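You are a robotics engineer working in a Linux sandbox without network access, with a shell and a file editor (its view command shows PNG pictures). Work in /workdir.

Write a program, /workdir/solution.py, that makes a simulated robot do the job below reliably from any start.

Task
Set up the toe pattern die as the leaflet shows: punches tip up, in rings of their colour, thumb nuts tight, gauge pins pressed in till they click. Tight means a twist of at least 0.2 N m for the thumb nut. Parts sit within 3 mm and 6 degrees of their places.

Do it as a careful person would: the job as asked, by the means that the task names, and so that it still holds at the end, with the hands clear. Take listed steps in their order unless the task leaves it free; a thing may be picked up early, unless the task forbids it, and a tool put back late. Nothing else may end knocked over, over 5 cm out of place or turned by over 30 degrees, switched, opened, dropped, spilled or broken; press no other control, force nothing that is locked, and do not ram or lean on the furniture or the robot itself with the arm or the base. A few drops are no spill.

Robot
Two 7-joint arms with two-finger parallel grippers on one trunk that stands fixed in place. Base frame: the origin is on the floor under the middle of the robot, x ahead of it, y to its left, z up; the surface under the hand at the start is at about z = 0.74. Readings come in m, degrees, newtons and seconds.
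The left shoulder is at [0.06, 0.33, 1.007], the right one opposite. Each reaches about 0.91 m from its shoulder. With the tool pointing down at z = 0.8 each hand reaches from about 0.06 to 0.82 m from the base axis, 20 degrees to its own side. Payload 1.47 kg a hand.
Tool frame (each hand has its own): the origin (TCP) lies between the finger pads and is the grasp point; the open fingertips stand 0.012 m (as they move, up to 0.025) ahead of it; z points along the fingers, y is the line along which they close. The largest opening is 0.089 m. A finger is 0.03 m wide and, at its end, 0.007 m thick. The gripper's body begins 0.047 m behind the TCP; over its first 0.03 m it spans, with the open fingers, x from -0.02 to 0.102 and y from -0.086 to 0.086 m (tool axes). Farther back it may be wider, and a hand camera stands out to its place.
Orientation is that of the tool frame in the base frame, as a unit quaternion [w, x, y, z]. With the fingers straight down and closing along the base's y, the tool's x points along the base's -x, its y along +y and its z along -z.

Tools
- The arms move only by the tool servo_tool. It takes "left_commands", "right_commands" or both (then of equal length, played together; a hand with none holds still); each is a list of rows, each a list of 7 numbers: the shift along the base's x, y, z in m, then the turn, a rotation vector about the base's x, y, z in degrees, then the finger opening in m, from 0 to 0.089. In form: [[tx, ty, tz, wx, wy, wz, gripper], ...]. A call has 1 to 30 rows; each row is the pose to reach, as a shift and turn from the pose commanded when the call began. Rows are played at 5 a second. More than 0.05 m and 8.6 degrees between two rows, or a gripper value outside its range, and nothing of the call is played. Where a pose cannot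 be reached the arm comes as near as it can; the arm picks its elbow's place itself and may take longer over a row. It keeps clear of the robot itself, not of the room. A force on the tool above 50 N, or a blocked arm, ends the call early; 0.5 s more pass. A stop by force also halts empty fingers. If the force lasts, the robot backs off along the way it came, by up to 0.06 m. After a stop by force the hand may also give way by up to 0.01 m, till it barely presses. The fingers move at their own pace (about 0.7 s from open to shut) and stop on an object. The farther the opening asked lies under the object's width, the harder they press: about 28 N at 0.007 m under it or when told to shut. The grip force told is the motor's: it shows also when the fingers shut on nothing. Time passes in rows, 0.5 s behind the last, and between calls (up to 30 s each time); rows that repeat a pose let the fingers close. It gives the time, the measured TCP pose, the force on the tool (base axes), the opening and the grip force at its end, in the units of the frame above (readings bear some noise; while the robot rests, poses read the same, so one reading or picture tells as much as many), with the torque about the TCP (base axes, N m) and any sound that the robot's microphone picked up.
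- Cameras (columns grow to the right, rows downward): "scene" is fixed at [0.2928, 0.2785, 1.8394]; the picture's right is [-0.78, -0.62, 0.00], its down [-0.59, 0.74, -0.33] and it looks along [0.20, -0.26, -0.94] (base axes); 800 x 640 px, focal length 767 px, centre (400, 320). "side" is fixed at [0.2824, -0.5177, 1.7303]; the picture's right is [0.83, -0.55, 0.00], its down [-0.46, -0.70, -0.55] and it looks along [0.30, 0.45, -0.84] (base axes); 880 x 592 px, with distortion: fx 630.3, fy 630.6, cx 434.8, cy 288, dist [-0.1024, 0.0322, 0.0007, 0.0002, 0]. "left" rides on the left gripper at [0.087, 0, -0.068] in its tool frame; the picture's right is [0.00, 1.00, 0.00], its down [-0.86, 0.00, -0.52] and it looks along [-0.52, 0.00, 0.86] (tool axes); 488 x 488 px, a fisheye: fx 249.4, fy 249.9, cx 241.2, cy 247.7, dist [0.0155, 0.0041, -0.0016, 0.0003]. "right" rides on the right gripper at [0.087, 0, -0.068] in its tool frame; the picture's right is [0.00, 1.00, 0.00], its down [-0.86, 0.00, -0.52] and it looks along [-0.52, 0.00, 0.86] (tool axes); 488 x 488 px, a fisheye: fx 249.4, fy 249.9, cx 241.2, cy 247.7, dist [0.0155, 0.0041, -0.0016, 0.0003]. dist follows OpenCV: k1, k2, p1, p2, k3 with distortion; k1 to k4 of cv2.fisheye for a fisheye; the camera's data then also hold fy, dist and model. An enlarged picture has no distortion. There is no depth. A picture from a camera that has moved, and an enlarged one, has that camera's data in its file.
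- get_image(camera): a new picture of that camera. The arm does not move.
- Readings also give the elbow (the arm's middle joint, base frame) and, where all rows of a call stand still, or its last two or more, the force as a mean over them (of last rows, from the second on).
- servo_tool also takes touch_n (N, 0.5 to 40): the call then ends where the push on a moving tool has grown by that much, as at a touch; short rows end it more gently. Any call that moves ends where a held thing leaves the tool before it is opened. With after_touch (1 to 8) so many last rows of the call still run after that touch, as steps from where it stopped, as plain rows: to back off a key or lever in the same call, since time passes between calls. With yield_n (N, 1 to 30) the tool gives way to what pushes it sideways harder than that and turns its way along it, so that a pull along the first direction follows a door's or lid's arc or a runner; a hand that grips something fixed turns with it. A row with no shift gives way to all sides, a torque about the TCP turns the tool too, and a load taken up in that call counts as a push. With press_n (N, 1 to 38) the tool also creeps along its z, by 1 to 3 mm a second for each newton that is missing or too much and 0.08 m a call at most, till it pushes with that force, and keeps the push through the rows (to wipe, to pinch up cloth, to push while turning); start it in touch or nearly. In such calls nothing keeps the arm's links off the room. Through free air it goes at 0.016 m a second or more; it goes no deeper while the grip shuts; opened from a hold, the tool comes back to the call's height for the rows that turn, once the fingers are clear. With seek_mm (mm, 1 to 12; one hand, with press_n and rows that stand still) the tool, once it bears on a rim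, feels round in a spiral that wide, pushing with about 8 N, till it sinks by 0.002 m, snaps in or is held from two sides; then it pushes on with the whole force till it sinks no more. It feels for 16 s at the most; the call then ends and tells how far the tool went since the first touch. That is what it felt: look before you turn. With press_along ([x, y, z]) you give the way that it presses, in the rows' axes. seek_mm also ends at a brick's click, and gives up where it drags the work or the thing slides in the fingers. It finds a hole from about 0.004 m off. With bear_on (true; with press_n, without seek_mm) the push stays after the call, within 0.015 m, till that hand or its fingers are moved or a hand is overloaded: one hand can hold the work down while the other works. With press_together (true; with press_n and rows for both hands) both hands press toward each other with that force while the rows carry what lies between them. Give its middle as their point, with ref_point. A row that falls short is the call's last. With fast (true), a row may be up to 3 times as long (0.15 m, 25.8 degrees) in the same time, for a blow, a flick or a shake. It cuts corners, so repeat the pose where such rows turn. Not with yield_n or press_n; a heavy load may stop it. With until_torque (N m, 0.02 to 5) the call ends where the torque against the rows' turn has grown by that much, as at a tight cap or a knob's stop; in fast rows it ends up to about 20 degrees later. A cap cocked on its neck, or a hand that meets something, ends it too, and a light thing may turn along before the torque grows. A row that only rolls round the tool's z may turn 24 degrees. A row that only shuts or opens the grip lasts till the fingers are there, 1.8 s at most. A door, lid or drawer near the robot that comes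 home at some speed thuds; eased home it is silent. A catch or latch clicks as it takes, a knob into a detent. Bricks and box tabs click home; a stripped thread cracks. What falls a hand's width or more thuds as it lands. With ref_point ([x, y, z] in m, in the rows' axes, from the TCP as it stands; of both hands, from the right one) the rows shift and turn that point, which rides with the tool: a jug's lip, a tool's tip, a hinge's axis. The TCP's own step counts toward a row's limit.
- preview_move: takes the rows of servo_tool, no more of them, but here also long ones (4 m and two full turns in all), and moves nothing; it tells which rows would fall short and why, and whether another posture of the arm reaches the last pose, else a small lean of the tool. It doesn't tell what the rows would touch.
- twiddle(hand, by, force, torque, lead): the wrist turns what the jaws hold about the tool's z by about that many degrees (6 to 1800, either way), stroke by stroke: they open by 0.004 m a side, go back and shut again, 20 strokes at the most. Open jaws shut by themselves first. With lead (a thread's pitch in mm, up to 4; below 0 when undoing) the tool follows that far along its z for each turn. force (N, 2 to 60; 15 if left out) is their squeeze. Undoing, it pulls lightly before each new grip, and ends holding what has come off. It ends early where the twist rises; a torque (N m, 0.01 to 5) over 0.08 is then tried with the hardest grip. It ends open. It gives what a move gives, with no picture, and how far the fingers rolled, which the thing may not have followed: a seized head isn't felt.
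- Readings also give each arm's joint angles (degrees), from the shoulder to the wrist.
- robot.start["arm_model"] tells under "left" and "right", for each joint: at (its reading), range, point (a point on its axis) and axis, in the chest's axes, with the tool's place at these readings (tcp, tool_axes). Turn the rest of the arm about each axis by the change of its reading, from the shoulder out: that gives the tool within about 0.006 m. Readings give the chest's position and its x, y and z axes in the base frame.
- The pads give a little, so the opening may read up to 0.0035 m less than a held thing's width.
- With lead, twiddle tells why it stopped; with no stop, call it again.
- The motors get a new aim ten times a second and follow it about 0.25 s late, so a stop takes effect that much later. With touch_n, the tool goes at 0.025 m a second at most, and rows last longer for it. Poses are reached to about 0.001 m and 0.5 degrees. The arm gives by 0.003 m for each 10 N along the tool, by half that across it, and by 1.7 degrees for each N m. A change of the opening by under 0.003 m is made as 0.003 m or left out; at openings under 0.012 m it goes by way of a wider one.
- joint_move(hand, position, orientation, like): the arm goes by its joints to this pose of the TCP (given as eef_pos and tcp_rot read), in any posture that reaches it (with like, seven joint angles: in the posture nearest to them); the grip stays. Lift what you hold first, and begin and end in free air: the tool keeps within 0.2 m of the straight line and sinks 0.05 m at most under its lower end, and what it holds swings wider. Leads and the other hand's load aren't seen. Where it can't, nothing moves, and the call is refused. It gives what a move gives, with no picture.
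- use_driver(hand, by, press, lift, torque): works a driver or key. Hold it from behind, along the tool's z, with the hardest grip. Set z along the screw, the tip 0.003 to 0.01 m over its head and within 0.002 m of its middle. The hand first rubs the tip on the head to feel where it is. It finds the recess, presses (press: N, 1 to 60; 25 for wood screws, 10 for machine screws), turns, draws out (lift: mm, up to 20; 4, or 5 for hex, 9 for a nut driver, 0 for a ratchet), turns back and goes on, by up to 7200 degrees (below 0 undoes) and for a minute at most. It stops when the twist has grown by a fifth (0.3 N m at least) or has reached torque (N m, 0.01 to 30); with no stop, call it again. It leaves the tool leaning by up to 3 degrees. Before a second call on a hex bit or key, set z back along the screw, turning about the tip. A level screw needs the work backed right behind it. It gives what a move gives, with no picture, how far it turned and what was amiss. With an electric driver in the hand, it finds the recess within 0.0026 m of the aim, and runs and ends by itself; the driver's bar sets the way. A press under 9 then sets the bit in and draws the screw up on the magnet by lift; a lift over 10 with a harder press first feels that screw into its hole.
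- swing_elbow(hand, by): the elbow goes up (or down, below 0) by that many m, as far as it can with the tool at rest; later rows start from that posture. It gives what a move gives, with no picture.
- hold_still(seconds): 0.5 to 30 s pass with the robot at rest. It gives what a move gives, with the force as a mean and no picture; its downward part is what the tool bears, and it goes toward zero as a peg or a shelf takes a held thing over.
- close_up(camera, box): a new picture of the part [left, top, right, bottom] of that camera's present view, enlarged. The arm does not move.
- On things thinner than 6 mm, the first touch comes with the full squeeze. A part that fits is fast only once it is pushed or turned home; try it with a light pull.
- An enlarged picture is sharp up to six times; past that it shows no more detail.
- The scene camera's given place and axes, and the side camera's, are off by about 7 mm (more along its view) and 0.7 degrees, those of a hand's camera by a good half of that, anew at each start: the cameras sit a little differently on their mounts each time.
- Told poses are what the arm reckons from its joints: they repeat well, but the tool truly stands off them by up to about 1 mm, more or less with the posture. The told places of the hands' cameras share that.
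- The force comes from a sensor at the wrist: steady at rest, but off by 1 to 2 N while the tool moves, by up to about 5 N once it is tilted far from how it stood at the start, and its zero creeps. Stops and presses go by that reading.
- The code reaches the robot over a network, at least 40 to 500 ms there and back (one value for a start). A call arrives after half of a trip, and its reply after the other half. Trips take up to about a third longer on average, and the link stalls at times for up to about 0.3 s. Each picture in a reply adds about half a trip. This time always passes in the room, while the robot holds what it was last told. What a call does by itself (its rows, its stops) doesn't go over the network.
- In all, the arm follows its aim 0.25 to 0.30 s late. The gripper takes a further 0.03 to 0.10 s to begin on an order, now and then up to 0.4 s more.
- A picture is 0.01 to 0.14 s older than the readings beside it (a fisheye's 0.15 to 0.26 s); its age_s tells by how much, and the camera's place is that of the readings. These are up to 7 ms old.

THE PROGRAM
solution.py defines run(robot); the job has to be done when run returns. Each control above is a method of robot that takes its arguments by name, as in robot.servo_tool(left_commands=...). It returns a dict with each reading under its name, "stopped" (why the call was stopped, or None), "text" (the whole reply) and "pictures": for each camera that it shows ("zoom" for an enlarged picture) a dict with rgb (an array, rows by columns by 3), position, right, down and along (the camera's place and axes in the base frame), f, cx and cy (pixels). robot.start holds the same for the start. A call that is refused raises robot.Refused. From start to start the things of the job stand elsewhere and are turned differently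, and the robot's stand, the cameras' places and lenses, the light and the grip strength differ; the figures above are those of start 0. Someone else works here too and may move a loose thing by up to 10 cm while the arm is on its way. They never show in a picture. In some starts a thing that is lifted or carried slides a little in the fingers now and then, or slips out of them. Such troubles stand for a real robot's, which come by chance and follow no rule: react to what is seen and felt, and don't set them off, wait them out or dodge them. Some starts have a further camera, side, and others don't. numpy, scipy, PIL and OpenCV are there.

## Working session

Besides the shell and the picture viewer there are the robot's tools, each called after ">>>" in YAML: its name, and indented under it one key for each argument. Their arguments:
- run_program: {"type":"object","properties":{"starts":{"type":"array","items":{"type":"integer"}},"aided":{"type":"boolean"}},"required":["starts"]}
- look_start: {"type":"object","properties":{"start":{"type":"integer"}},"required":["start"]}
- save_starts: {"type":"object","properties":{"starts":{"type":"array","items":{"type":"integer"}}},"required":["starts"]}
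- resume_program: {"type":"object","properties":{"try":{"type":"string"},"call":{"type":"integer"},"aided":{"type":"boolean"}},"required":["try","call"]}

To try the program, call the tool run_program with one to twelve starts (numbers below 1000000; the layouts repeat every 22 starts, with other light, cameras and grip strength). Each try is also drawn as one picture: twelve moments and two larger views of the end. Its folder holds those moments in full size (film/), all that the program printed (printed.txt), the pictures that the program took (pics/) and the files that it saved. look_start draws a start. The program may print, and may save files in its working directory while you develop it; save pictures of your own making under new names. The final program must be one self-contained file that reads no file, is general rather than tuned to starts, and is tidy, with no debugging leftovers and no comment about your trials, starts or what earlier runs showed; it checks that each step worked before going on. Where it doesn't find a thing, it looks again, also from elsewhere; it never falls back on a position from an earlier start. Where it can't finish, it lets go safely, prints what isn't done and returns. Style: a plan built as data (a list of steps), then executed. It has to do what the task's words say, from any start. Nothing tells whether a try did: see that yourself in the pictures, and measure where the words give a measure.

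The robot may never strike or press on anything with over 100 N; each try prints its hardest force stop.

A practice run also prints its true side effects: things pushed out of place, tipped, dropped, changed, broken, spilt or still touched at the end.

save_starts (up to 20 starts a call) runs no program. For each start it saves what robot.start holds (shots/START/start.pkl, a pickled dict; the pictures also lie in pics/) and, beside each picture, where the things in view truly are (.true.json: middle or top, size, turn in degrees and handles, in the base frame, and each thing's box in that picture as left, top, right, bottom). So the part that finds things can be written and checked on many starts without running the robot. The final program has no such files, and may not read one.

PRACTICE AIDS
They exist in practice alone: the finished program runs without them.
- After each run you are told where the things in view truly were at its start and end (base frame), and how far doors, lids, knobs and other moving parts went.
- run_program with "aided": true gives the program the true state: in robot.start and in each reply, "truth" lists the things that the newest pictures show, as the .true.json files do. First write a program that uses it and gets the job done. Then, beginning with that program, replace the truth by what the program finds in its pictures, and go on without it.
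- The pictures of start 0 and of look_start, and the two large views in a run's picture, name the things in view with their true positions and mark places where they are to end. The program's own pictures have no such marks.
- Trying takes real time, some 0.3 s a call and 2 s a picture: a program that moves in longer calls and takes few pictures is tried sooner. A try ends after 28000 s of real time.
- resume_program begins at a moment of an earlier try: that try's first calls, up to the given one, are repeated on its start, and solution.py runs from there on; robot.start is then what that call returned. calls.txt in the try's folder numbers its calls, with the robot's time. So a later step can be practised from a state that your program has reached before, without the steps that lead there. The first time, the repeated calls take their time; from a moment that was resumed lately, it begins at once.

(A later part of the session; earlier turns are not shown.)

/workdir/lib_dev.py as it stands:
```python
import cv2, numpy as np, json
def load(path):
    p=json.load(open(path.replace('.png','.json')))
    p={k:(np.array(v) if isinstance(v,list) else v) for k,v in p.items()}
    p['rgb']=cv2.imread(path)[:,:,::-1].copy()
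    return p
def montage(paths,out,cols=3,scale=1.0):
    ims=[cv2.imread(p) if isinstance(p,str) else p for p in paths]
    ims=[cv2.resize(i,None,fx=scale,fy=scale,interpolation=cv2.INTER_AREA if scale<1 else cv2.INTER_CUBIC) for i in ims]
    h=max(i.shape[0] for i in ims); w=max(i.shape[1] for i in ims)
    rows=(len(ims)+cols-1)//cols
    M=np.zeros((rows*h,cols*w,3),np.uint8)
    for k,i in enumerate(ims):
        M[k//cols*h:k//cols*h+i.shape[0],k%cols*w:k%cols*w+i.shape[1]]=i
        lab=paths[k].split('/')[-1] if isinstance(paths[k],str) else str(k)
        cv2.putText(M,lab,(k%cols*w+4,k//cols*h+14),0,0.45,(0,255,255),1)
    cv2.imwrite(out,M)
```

View /workdir/tmp/a.png

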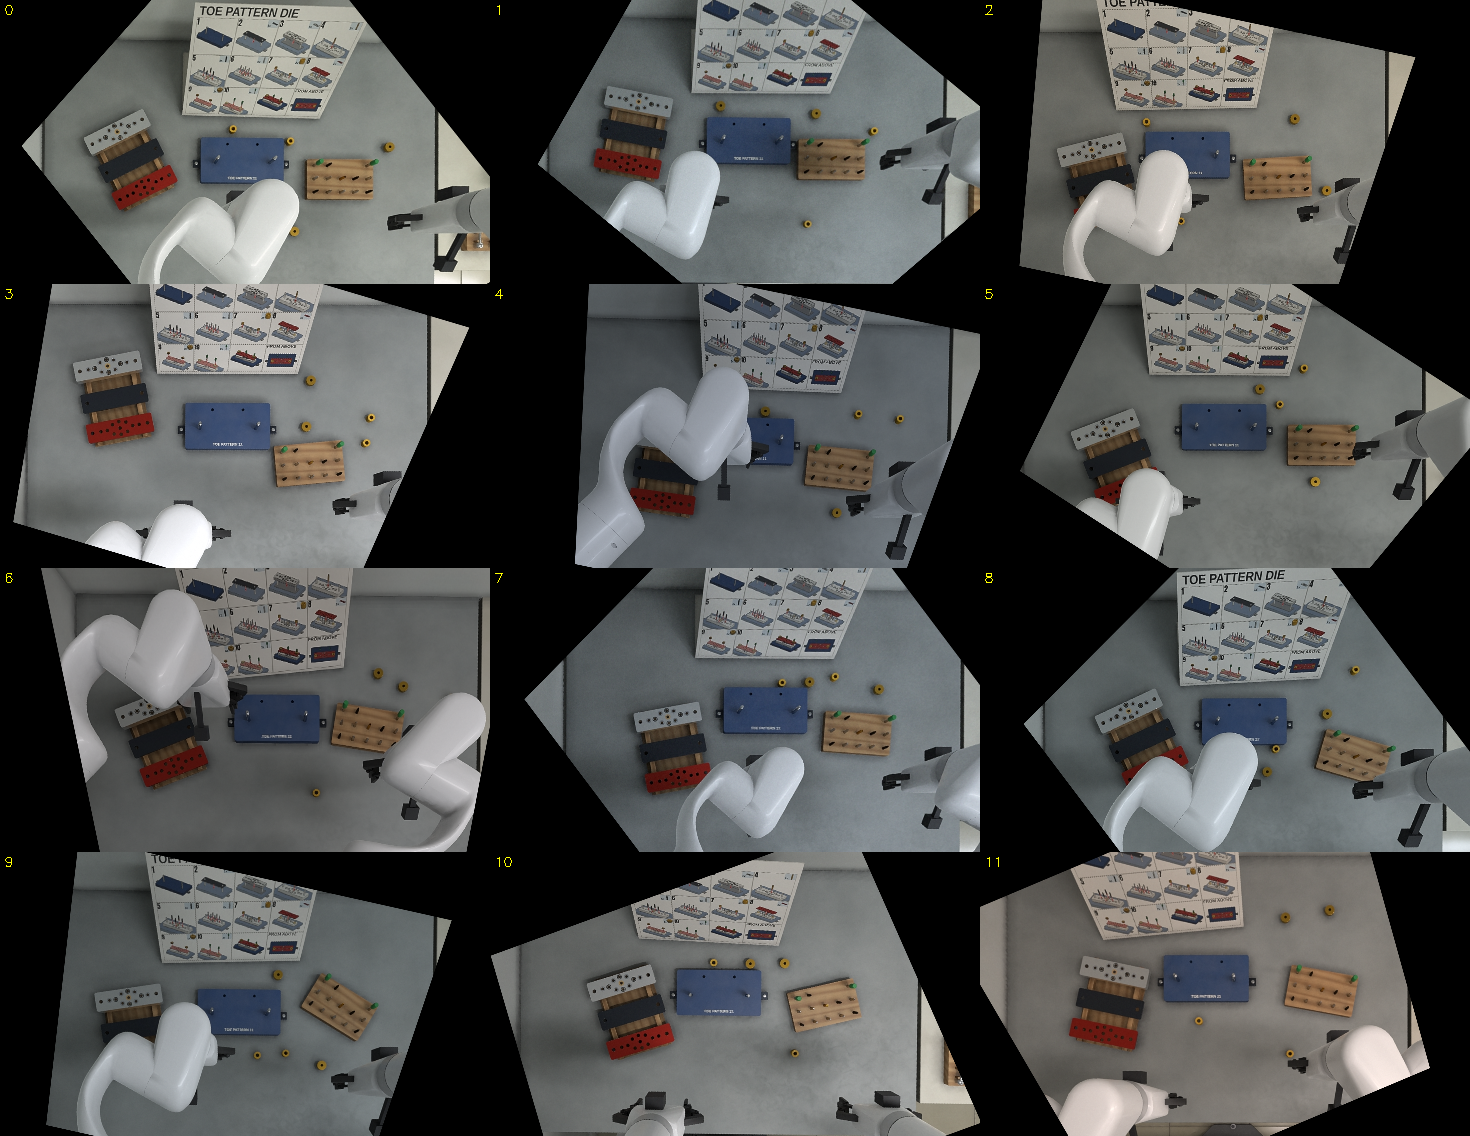

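View /workdir/tmp/b.png

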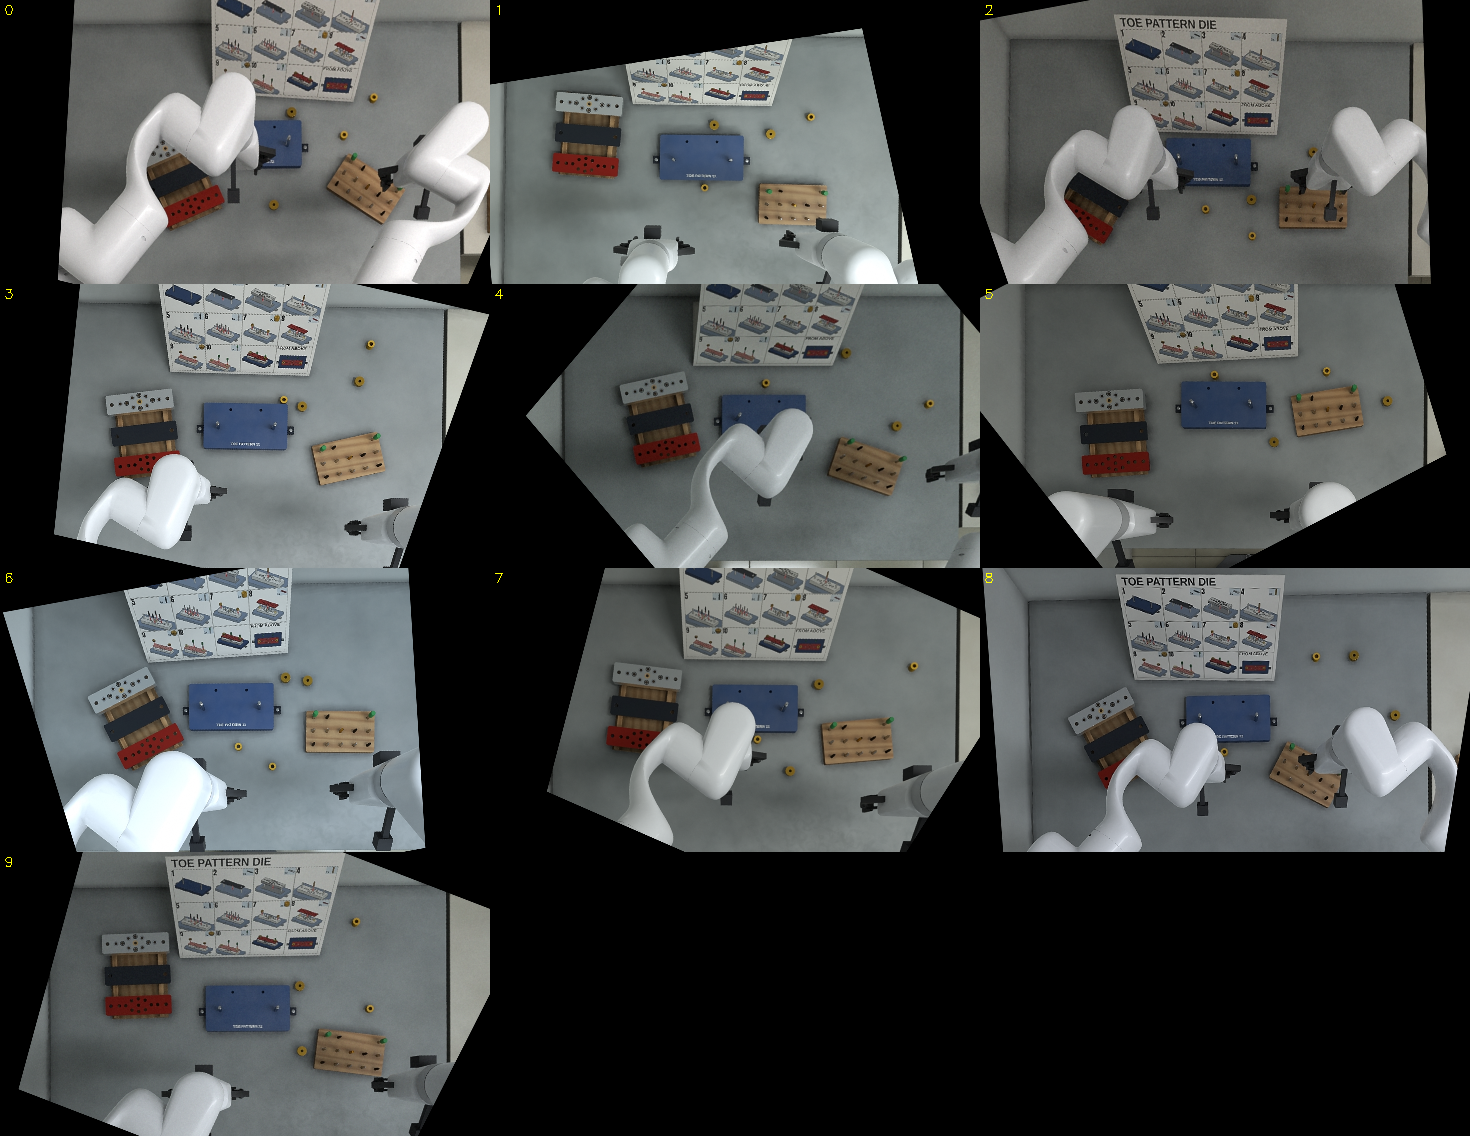

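```bash
cd /workdir; cat > tmp/v2.py <<'E'
import sys; sys.path.insert(0,'.'); sys.path.insert(0,'tmp')
from t1 import *
A=pickle.load(open(f'runs/006_start0/log.pkl','rb'));B=pickle.load(open(f'runs/007_start0/log.pkl','rb'))
ims=[A[i]['pic']['rgb'][...,::-1].copy() for i in (2,8,10,13,21,23)]+[B[i]['pic']['rgb'][...,::-1].copy() for i in (0,1,2,3,5,7)]
montage(ims,'tmp/a.png',4,0.85)
montage([B[10]['pic']['rgb'][...,::-1].copy()],'tmp/b.png',1,1.5)
E
python3 tmp/v2.py; head -c 1500 runs/007_start0/printed.txt
```

```text
go left [0.35 0.35 1.  ] err [ 0.1 -0.4  0.1] [0.1 0.1 0. ] 0.0888 [0.1, 0.3, 0.1] [34.4, -43.7, -29.4, 143.1, -20.4, 77.6, -118.0] []
go right [ 0.55 -0.3   0.92] err [-0.1  0.3 -0.3] [ 0.  -0.2 -0. ] 0.0888 [-0.2, 0.1, -0.5] [58.3, 12.1, -57.7, 116.8, 12.2, 57.2, -95.4] []
go right [ 0.55 -0.3   0.92] err [ 0.7  0.1 -0.3] [ 0.  -0.2 -0. ] 0.0888 [-0.1, -0.1, 0.0] [70.5, 19.8, -72.6, 116.1, 22.0, 59.5, -12.6] []
go right [ 0.5796 -0.03    0.89  ] err [ 0.3 -0.1 -0.2] [0.  0.4 0.1] 0.0888 [0.0, -0.2, 0.0] [66.1, 38.9, -48.2, 88.7, 30.8, 66.7, -18.6] []
0 30 0.69 every row is in reach
0 30 0.695 every row is in reach
0 30 0.7 every row is in reach
0 30 0.705 every row is in reach
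0 30 0.71 every row is in reach
0 30 0.715 every row is in reach
0 30 0.72 every row is in reach
0 30 0.725 right hand would fall short: row 1 (row 1: the arm is stretched; short by 0.006 m and 0.0 degrees; no clear posture reaches the last pose from here; it does with the tool turned by [8.0, -13.0, 0.0] degrees about the base axes)
0 30 0.73 right hand would fall short: row 1 (row 1: the arm is stretched; short by 0.012 m and 0.0 degrees; no clear posture reaches the last pose from here; it does with the tool turned by [8.0, -13.0, 0.0] degrees about the base axes)
go right [ 0.6396 -0.4853  0.89  ] err [0.1 0.4 0.5] [-0.1  0.2  0.2] 0.0888 [0.1, -0.1, -0.1] [26.8, 43.8, -57.8, 88.1, 38.5, 70.0, -22.6] []
0 -15 0.69 every row is in reach
0 -15 0.695 every row is in reach
0 -15 0.7 every row is in re
```

View /workdir/tmp/a.png

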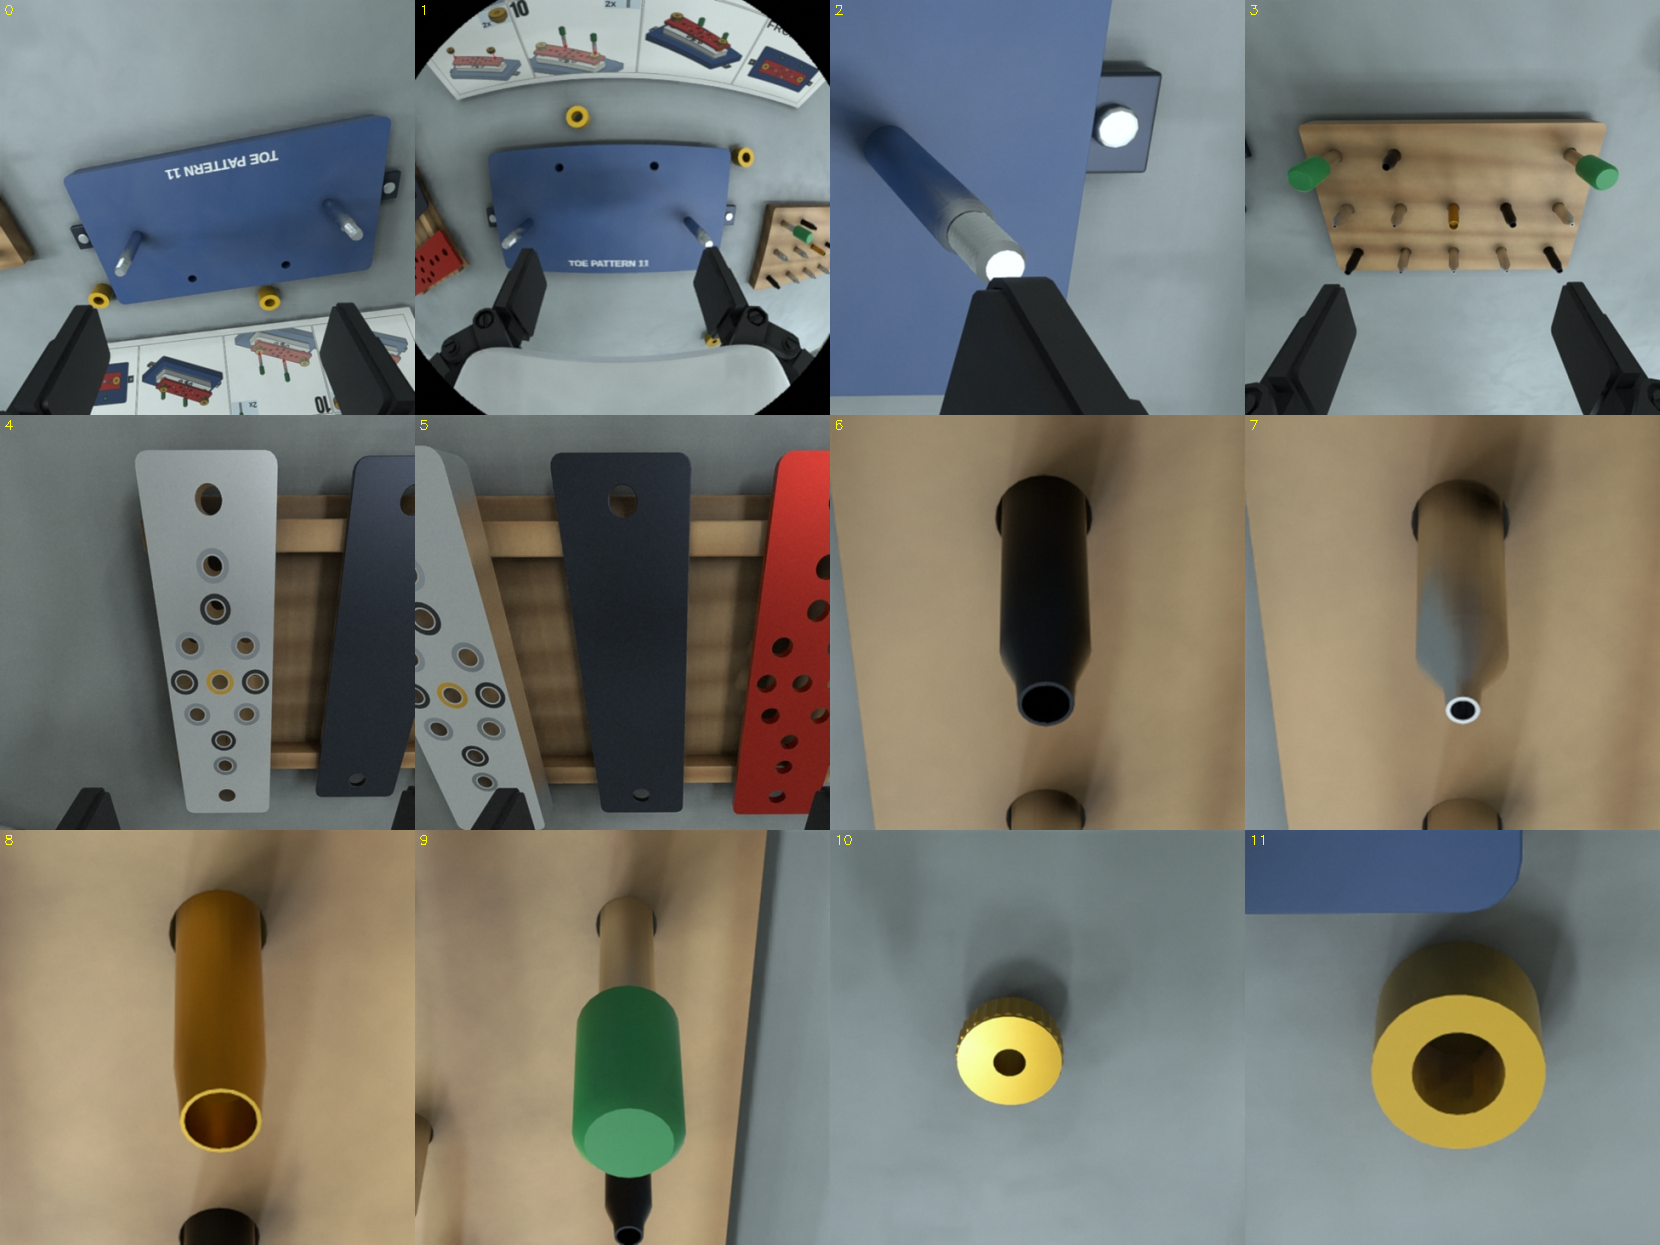

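View /workdir/tmp/b.png

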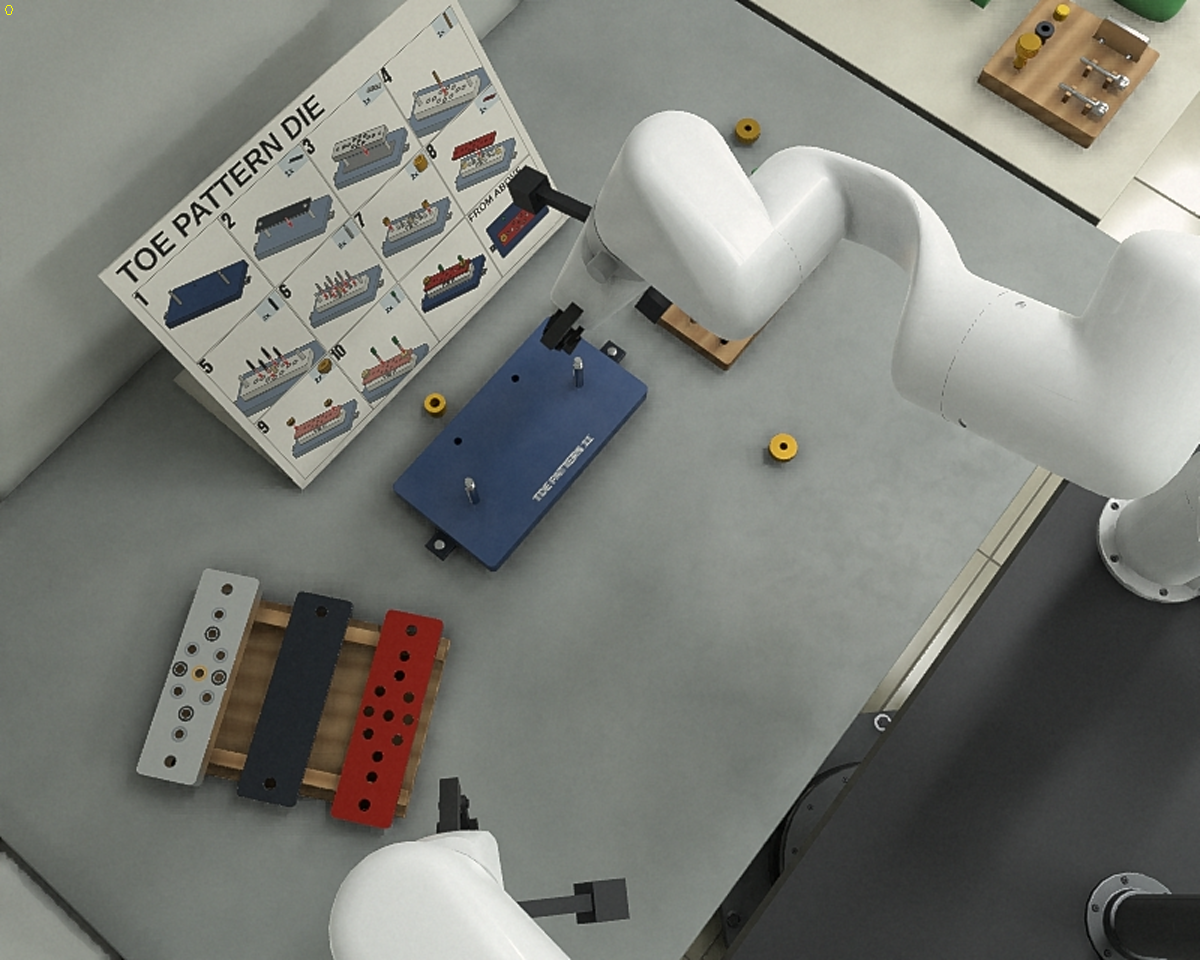

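```bash
cd /workdir; df -h . | tail -1; du -sh runs/*; ls runs/007_start0 runs/007_start0/pics | head -40; cat runs/007_start0/pics/$(ls runs/007_start0/pics | grep json | sed -n 6p); python3 - <<'E'
import pickle,numpy as np
d=pickle.load(open('shots/3/start.pkl','rb'))
print(d.keys()); p=d['pictures']['left']; print({k:v for k,v in p.items() if k!='rgb'}); print(d['text'][:1500])
for s in range(32):
    d=pickle.load(open(f'shots/{s}/start.pkl','rb'))
    print(s,d['left_eef_pos'],d['right_eef_pos'],d['left_elbow'],d['left_joint angles'][6],d['right_joint angles'][6],list(d['pictures']),d['pictures']['left']['rgb'].shape,d['pictures']['left'].get('model'),d['pictures']['left']['f'])
E
```

```text
/dev/vda        252G  1.8G   80G   3% /
14M	runs/003_start0
7.3M	runs/004_start0
5.8M	runs/005_start0
40M	runs/006_start0
21M	runs/007_start0
runs/007_start0:
calls.txt
film
film.png
log.pkl
pics
printed.txt
solution.py

runs/007_start0/pics:
000_left.json
000_left.png
000_right.json
000_right.png
000_scene.json
000_scene.png
000_side.json
000_side.png
052_zoom.json
052_zoom.png
054_zoom.json
054_zoom.png
057_zoom.json
057_zoom.png
059_zoom.json
059_zoom.png
061_zoom.json
061_zoom.png
064_zoom.json
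064_zoom.png
066_zoom.json
066_zoom.png
070_zoom.json
070_zoom.png
072_zoom.json
072_zoom.png
075_right.json
075_right.png
076_scene.json
076_scene.png
{"position": [0.5307, -0.1819, 0.8848], "right": [1.0, 0.0011, 0.0013], "down": [-0.0003, -0.6267, 0.7793], "along": [0.0017, -0.7793, -0.6267], "f": 1813.6, "cx": 260.5, "cy": 697.0, "age_s": 0.197}dict_keys(['stopped', 'text', 'time', 'left_eef_pos', 'left_tcp_rot', 'left_wrist_force', 'left_torque', 'left_finger_gap', 'left_finger_force', 'left_joint angles', 'left_elbow', 'right_eef_pos', 'right_tcp_rot', 'right_wrist_force', 'right_torque', 'right_finger_gap', 'right_finger_force', 'right_joint angles', 'right_elbow', 'chest position', 'chest axes', 'pictures', 'arm_model'])
{'position': array([0.271 , 0.1614, 1.1825]), 'right': array([9.0e-04, 1.0e+00, 1.7e-03]), 'down': array([ 0.8558, -0.0017,  0.5174]), 'along': array([ 0.5174,  0.0009, -0.8558]), 'f': 249.4, 'cx': 241.2, 'cy': 247.7, 'fy': 249.9, 'dist': array([ 0.0155,  0.0041, -0.0016,  0.0003]), 'model': 'fisheye', 'age_s': 0.212}
time: 0.0
left_eef_pos: [0.3569, 0.1609, 1.1149]
left_tcp_rot: [0.0, 0.0, 1.0, 0.0]
left_wrist_force: [0.0, 0.0, 0.0]
left_torque: [0.0, 0.0, 0.0]
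left_finger_gap: 0.0887
left_finger_force: 0.1
left_joint angles: [60.9, -28.3, -22.6, 116.9, -10.5, 89.6, -139.2]
left_elbow: [0.0311, 0.424, 1.288]
right_eef_pos: [0.4133, -0.2078, 1.0793]
right_tcp_rot: [0.0, 0.001, 1.0, -0.001]
right_wrist_force: [0.0, 0.0, 0.0]
right_torque: [0.0, 0.0, 0.0]
right_finger_gap: 0.0887
right_finger_force: 0.1
right_joint angles: [79.6, -32.3, -45.1, 117.6, -22.4, 86.8, -139.3]
right_elbow: [0.0738, -0.4601, 1.274]
chest position: [0.0001, -0.0, 1.0069]
chest axes: [[1.0, -0.0002, 0.0], [0.0002, 1.0, 0.0], [0.0, 0.0, 1.0]]
0 [0.3737, 0.1188, 1.1084] [0.3988, -0.3163, 1.0476] [0.048, 0.3892, 1.299] -138.9 -151.1 ['scene', 'right', 'left', 'side'] (488, 488, 3) fisheye 249.4
1 [0.44, 0.1439, 1.0343] [0.5429, -0.3587, 1.0174] [0.0628, 0.3429, 1.3038] -151.7 157.1 ['scene', 'right', 'left', 'side'] (488, 488, 3) fisheye 249.4
2 [0.4395, 0.1441, 1.0134] [0.4136, -0.2081, 1.0198] [0.064, 0.342, 1.3041] -151.8 -138.4 ['scene', 'right', 'left', 'side'] (488, 488, 3) fisheye 249.4
3 [0.3569, 0.1609, 1.1149] [0.4133, -0.2078, 1.0793] [0.0311, 0.424, 1.288] -139.2 -139.3 ['scene', 'right', 'left', 'side'] (488, 488, 3) fisheye 249.4
4 [0.463, 0.0118, 1.0599] [0.3531, -0.2991, 1.1137] [0.1331, 0.2822, 1.2919] -140.2 -137.6 ['scene', 'right', 'left', 'side'] (488, 488, 3) fisheye 249.4
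5 [0.4353, 0.157, 1.0126] [0.5462, -0.3214, 1.032] [0.0569, 0.3491, 1.3039] -152.6 -156.7 ['scene', 'right', 'left', 'side'] (488, 488, 3) fisheye 249.4
6 [0.527, 0.029, 1.0481] [0.3733, -0.3675, 1.0737] [0.1819, 0.2798, 1.2739] -142.6 149.6 ['scene', 'right', 'left', 'side'] (488, 488, 3) fisheye 249.4
7 [0.3906, 0.0282, 1.0882] [0.4091, -0.3434, 1.0881] [0.073, 0.3121, 1.304] -138.4 151.4 ['scene', 'right', 'left', 'side'] (488, 488, 3) fisheye 249.4
8 [0.3854, 0.0701, 1.0971] [0.3765, -0.2691, 1.1126] [0.05, 0.3319, 1.3039] -142.2 -139.4 ['scene', 'right', 'left', 'side'] (488, 488, 3) fisheye 249.4
9 [0.4491, 0.1118, 1.0506] [0.3929, -0.2444, 1.0751] [0.076, 0.32, 1.304] -150.9 -138.9 ['scene', 'right', 'left', 'side'] (488, 488, 3) fisheye 249.4
10 [0.4337, 0.1614, 1.0713] [0.4263, -0.2792, 1.0206] [0.0521, 0.3531, 1.3042] -152.9 -136.2 ['scene', 'right', 'left', 'side'] (488, 488, 3) fisheye 249.4
11 [0.3746, 0.1165, 1.0769] [0.445, -0.2461, 1.071] [0.0488, 0.39, 1.298] -138.6 -135.4 ['scene', 'right', 'left', 'side'] (488, 488, 3) fisheye 249.4
12 [0.4624, 0.0145, 1.1071] [0.442, -0.3796, 1.0556] [0.135, 0.2809, 1.291] -140.6 150.9 ['scene', 'right', 'left', 'side'] (488, 488, 3) fisheye 249.4
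13 [0.4174, 0.1996, 1.0198] [0.4385, -0.1477, 1.0319] [0.0289, 0.373, 1.2999] -155.0 -141.4 ['scene', 'right', 'left', 'side'] (488, 488, 3) fisheye 249.4
14 [0.4439, 0.132, 1.0368] [0.4491, -0.2534, 1.0273] [0.0741, 0.3451, 1.304] -149.3 -133.5 ['scene', 'right', 'left', 'side'] (488, 488, 3) fisheye 249.4
15 [0.4448, 0.1273, 1.0112] [0.3693, -0.2791, 1.074] [0.0779, 0.3399, 1.304] -149.3 -139.3 ['scene', 'right', 'left', 'side'] (488, 488, 3) fisheye 249.4
16 [0.4628, -0.0089, 1.0825] [0.4415, -0.4742, 1.0624] [0.142, 0.269, 1.2869] -138.8 147.4 ['scene', 'right', 'left', 'side'] (488, 488, 3) fisheye 249.4
17 [0.3765, 0.1069, 1.0673] [0.3865, -0.2553, 1.1081] [0.0422, 0.3719, 1.301] -140.8 -139.4 ['scene', 'right', 'left', 'side'] (488, 488, 3) fisheye 249.4
18 [0.385, 0.0724, 1.0963] [0.3913, -0.2456, 1.1116] [0.0529, 0.338, 1.3039] -141.3 -139.5 ['scene', 'right', 'left', 'side'] (488, 488, 3) fisheye 249.4
19 [0.4615, 0.0362, 0.9885] [0.3557, -0.2962, 1.0929] [0.124, 0.289, 1.295] -142.9 -137.8 ['scene', 'right', 'left', 'side'] (488, 488, 3) fisheye 249.4
20 [0.3886, 0.0517, 1.0532] [0.3943, -0.2437, 1.1018] [0.0592, 0.3242, 1.3051] -140.5 -139.4 ['scene', 'right', 'left', 'side'] (488, 488, 3) fisheye 249.4
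21 [0.3797, 0.0949, 1.0794] [0.3962, -0.3225, 1.0626] [0.0471, 0.3621, 1.303] -140.7 -152.5 ['scene', 'right', 'left', 'side'] (488, 488, 3) fisheye 249.4
22 [0.4882, 0.0778, 1.1004] [0.3688, -0.2794, 1.0848] [0.1261, 0.2969, 1.2951] -148.6 -139.3 ['scene', 'right', 'left', 'side'] (488, 488, 3) fisheye 249.4
23 [0.3851, 0.0722, 1.0592] [0.3961, -0.2393, 1.0675] [0.0561, 0.3441, 1.304] -140.1 -138.8 ['scene', 'right', 'left', 'side'] (488, 488, 3) fisheye 249.4
24 [0.4484, 0.1137, 1.0374] [0.584, -0.3045, 1.0198] [0.0751, 0.3201, 1.3041] -151.1 -152.7 ['scene', 'right', 'left', 'side'] (488, 488, 3) fisheye 249.4
25 [0.3705, 0.1267, 1.094] [0.434, -0.2677, 1.0918] [0.045, 0.3982, 1.296] -138.7 -136.8 ['scene', 'right', 'left', 'side'] (488, 488, 3) fisheye 249.4
26 [0.4631, 0.0176, 1.0328] [0.4402, -0.3513, 1.0394] [0.1291, 0.2841, 1.2931] -141.1 158.9 ['scene', 'right', 'left', 'side'] (488, 488, 3) fisheye 249.4
27 [0.3823, 0.0841, 1.0672] [0.4491, -0.2858, 1.0144] [0.0459, 0.3481, 1.304] -141.7 -152.9 ['scene', 'right', 'left', 'side'] (488, 488, 3) fisheye 249.4
28 [0.4622, -0.0145, 1.042] [0.3971, -0.3426, 1.0543] [0.1429, 0.2689, 1.2859] -138.2 152.3 ['scene', 'right', 'left', 'side'] (488, 488, 3) fisheye 249.4
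29 [0.4608, 0.0433, 1.0158] [0.4227, -0.3917, 1.0446] [0.1161, 0.2932, 1.2969] -144.0 151.0 ['scene', 'right', 'left', 'side'] (488, 488, 3) fisheye 249.4
30 [0.4612, 0.0357, 0.9889] [0.3965, -0.3783, 1.088] [0.123, 0.288, 1.2952] -143.1 150.5 ['scene', 'right', 'left', 'side'] (488, 488, 3) fisheye 249.4
31 [0.3831, 0.0834, 1.0579] [0.3733, -0.2735, 1.0877] [0.0441, 0.3429, 1.3041] -142.5 -139.3 ['scene', 'right', 'left', 'side'] (488, 488, 3) fisheye 249.4
```

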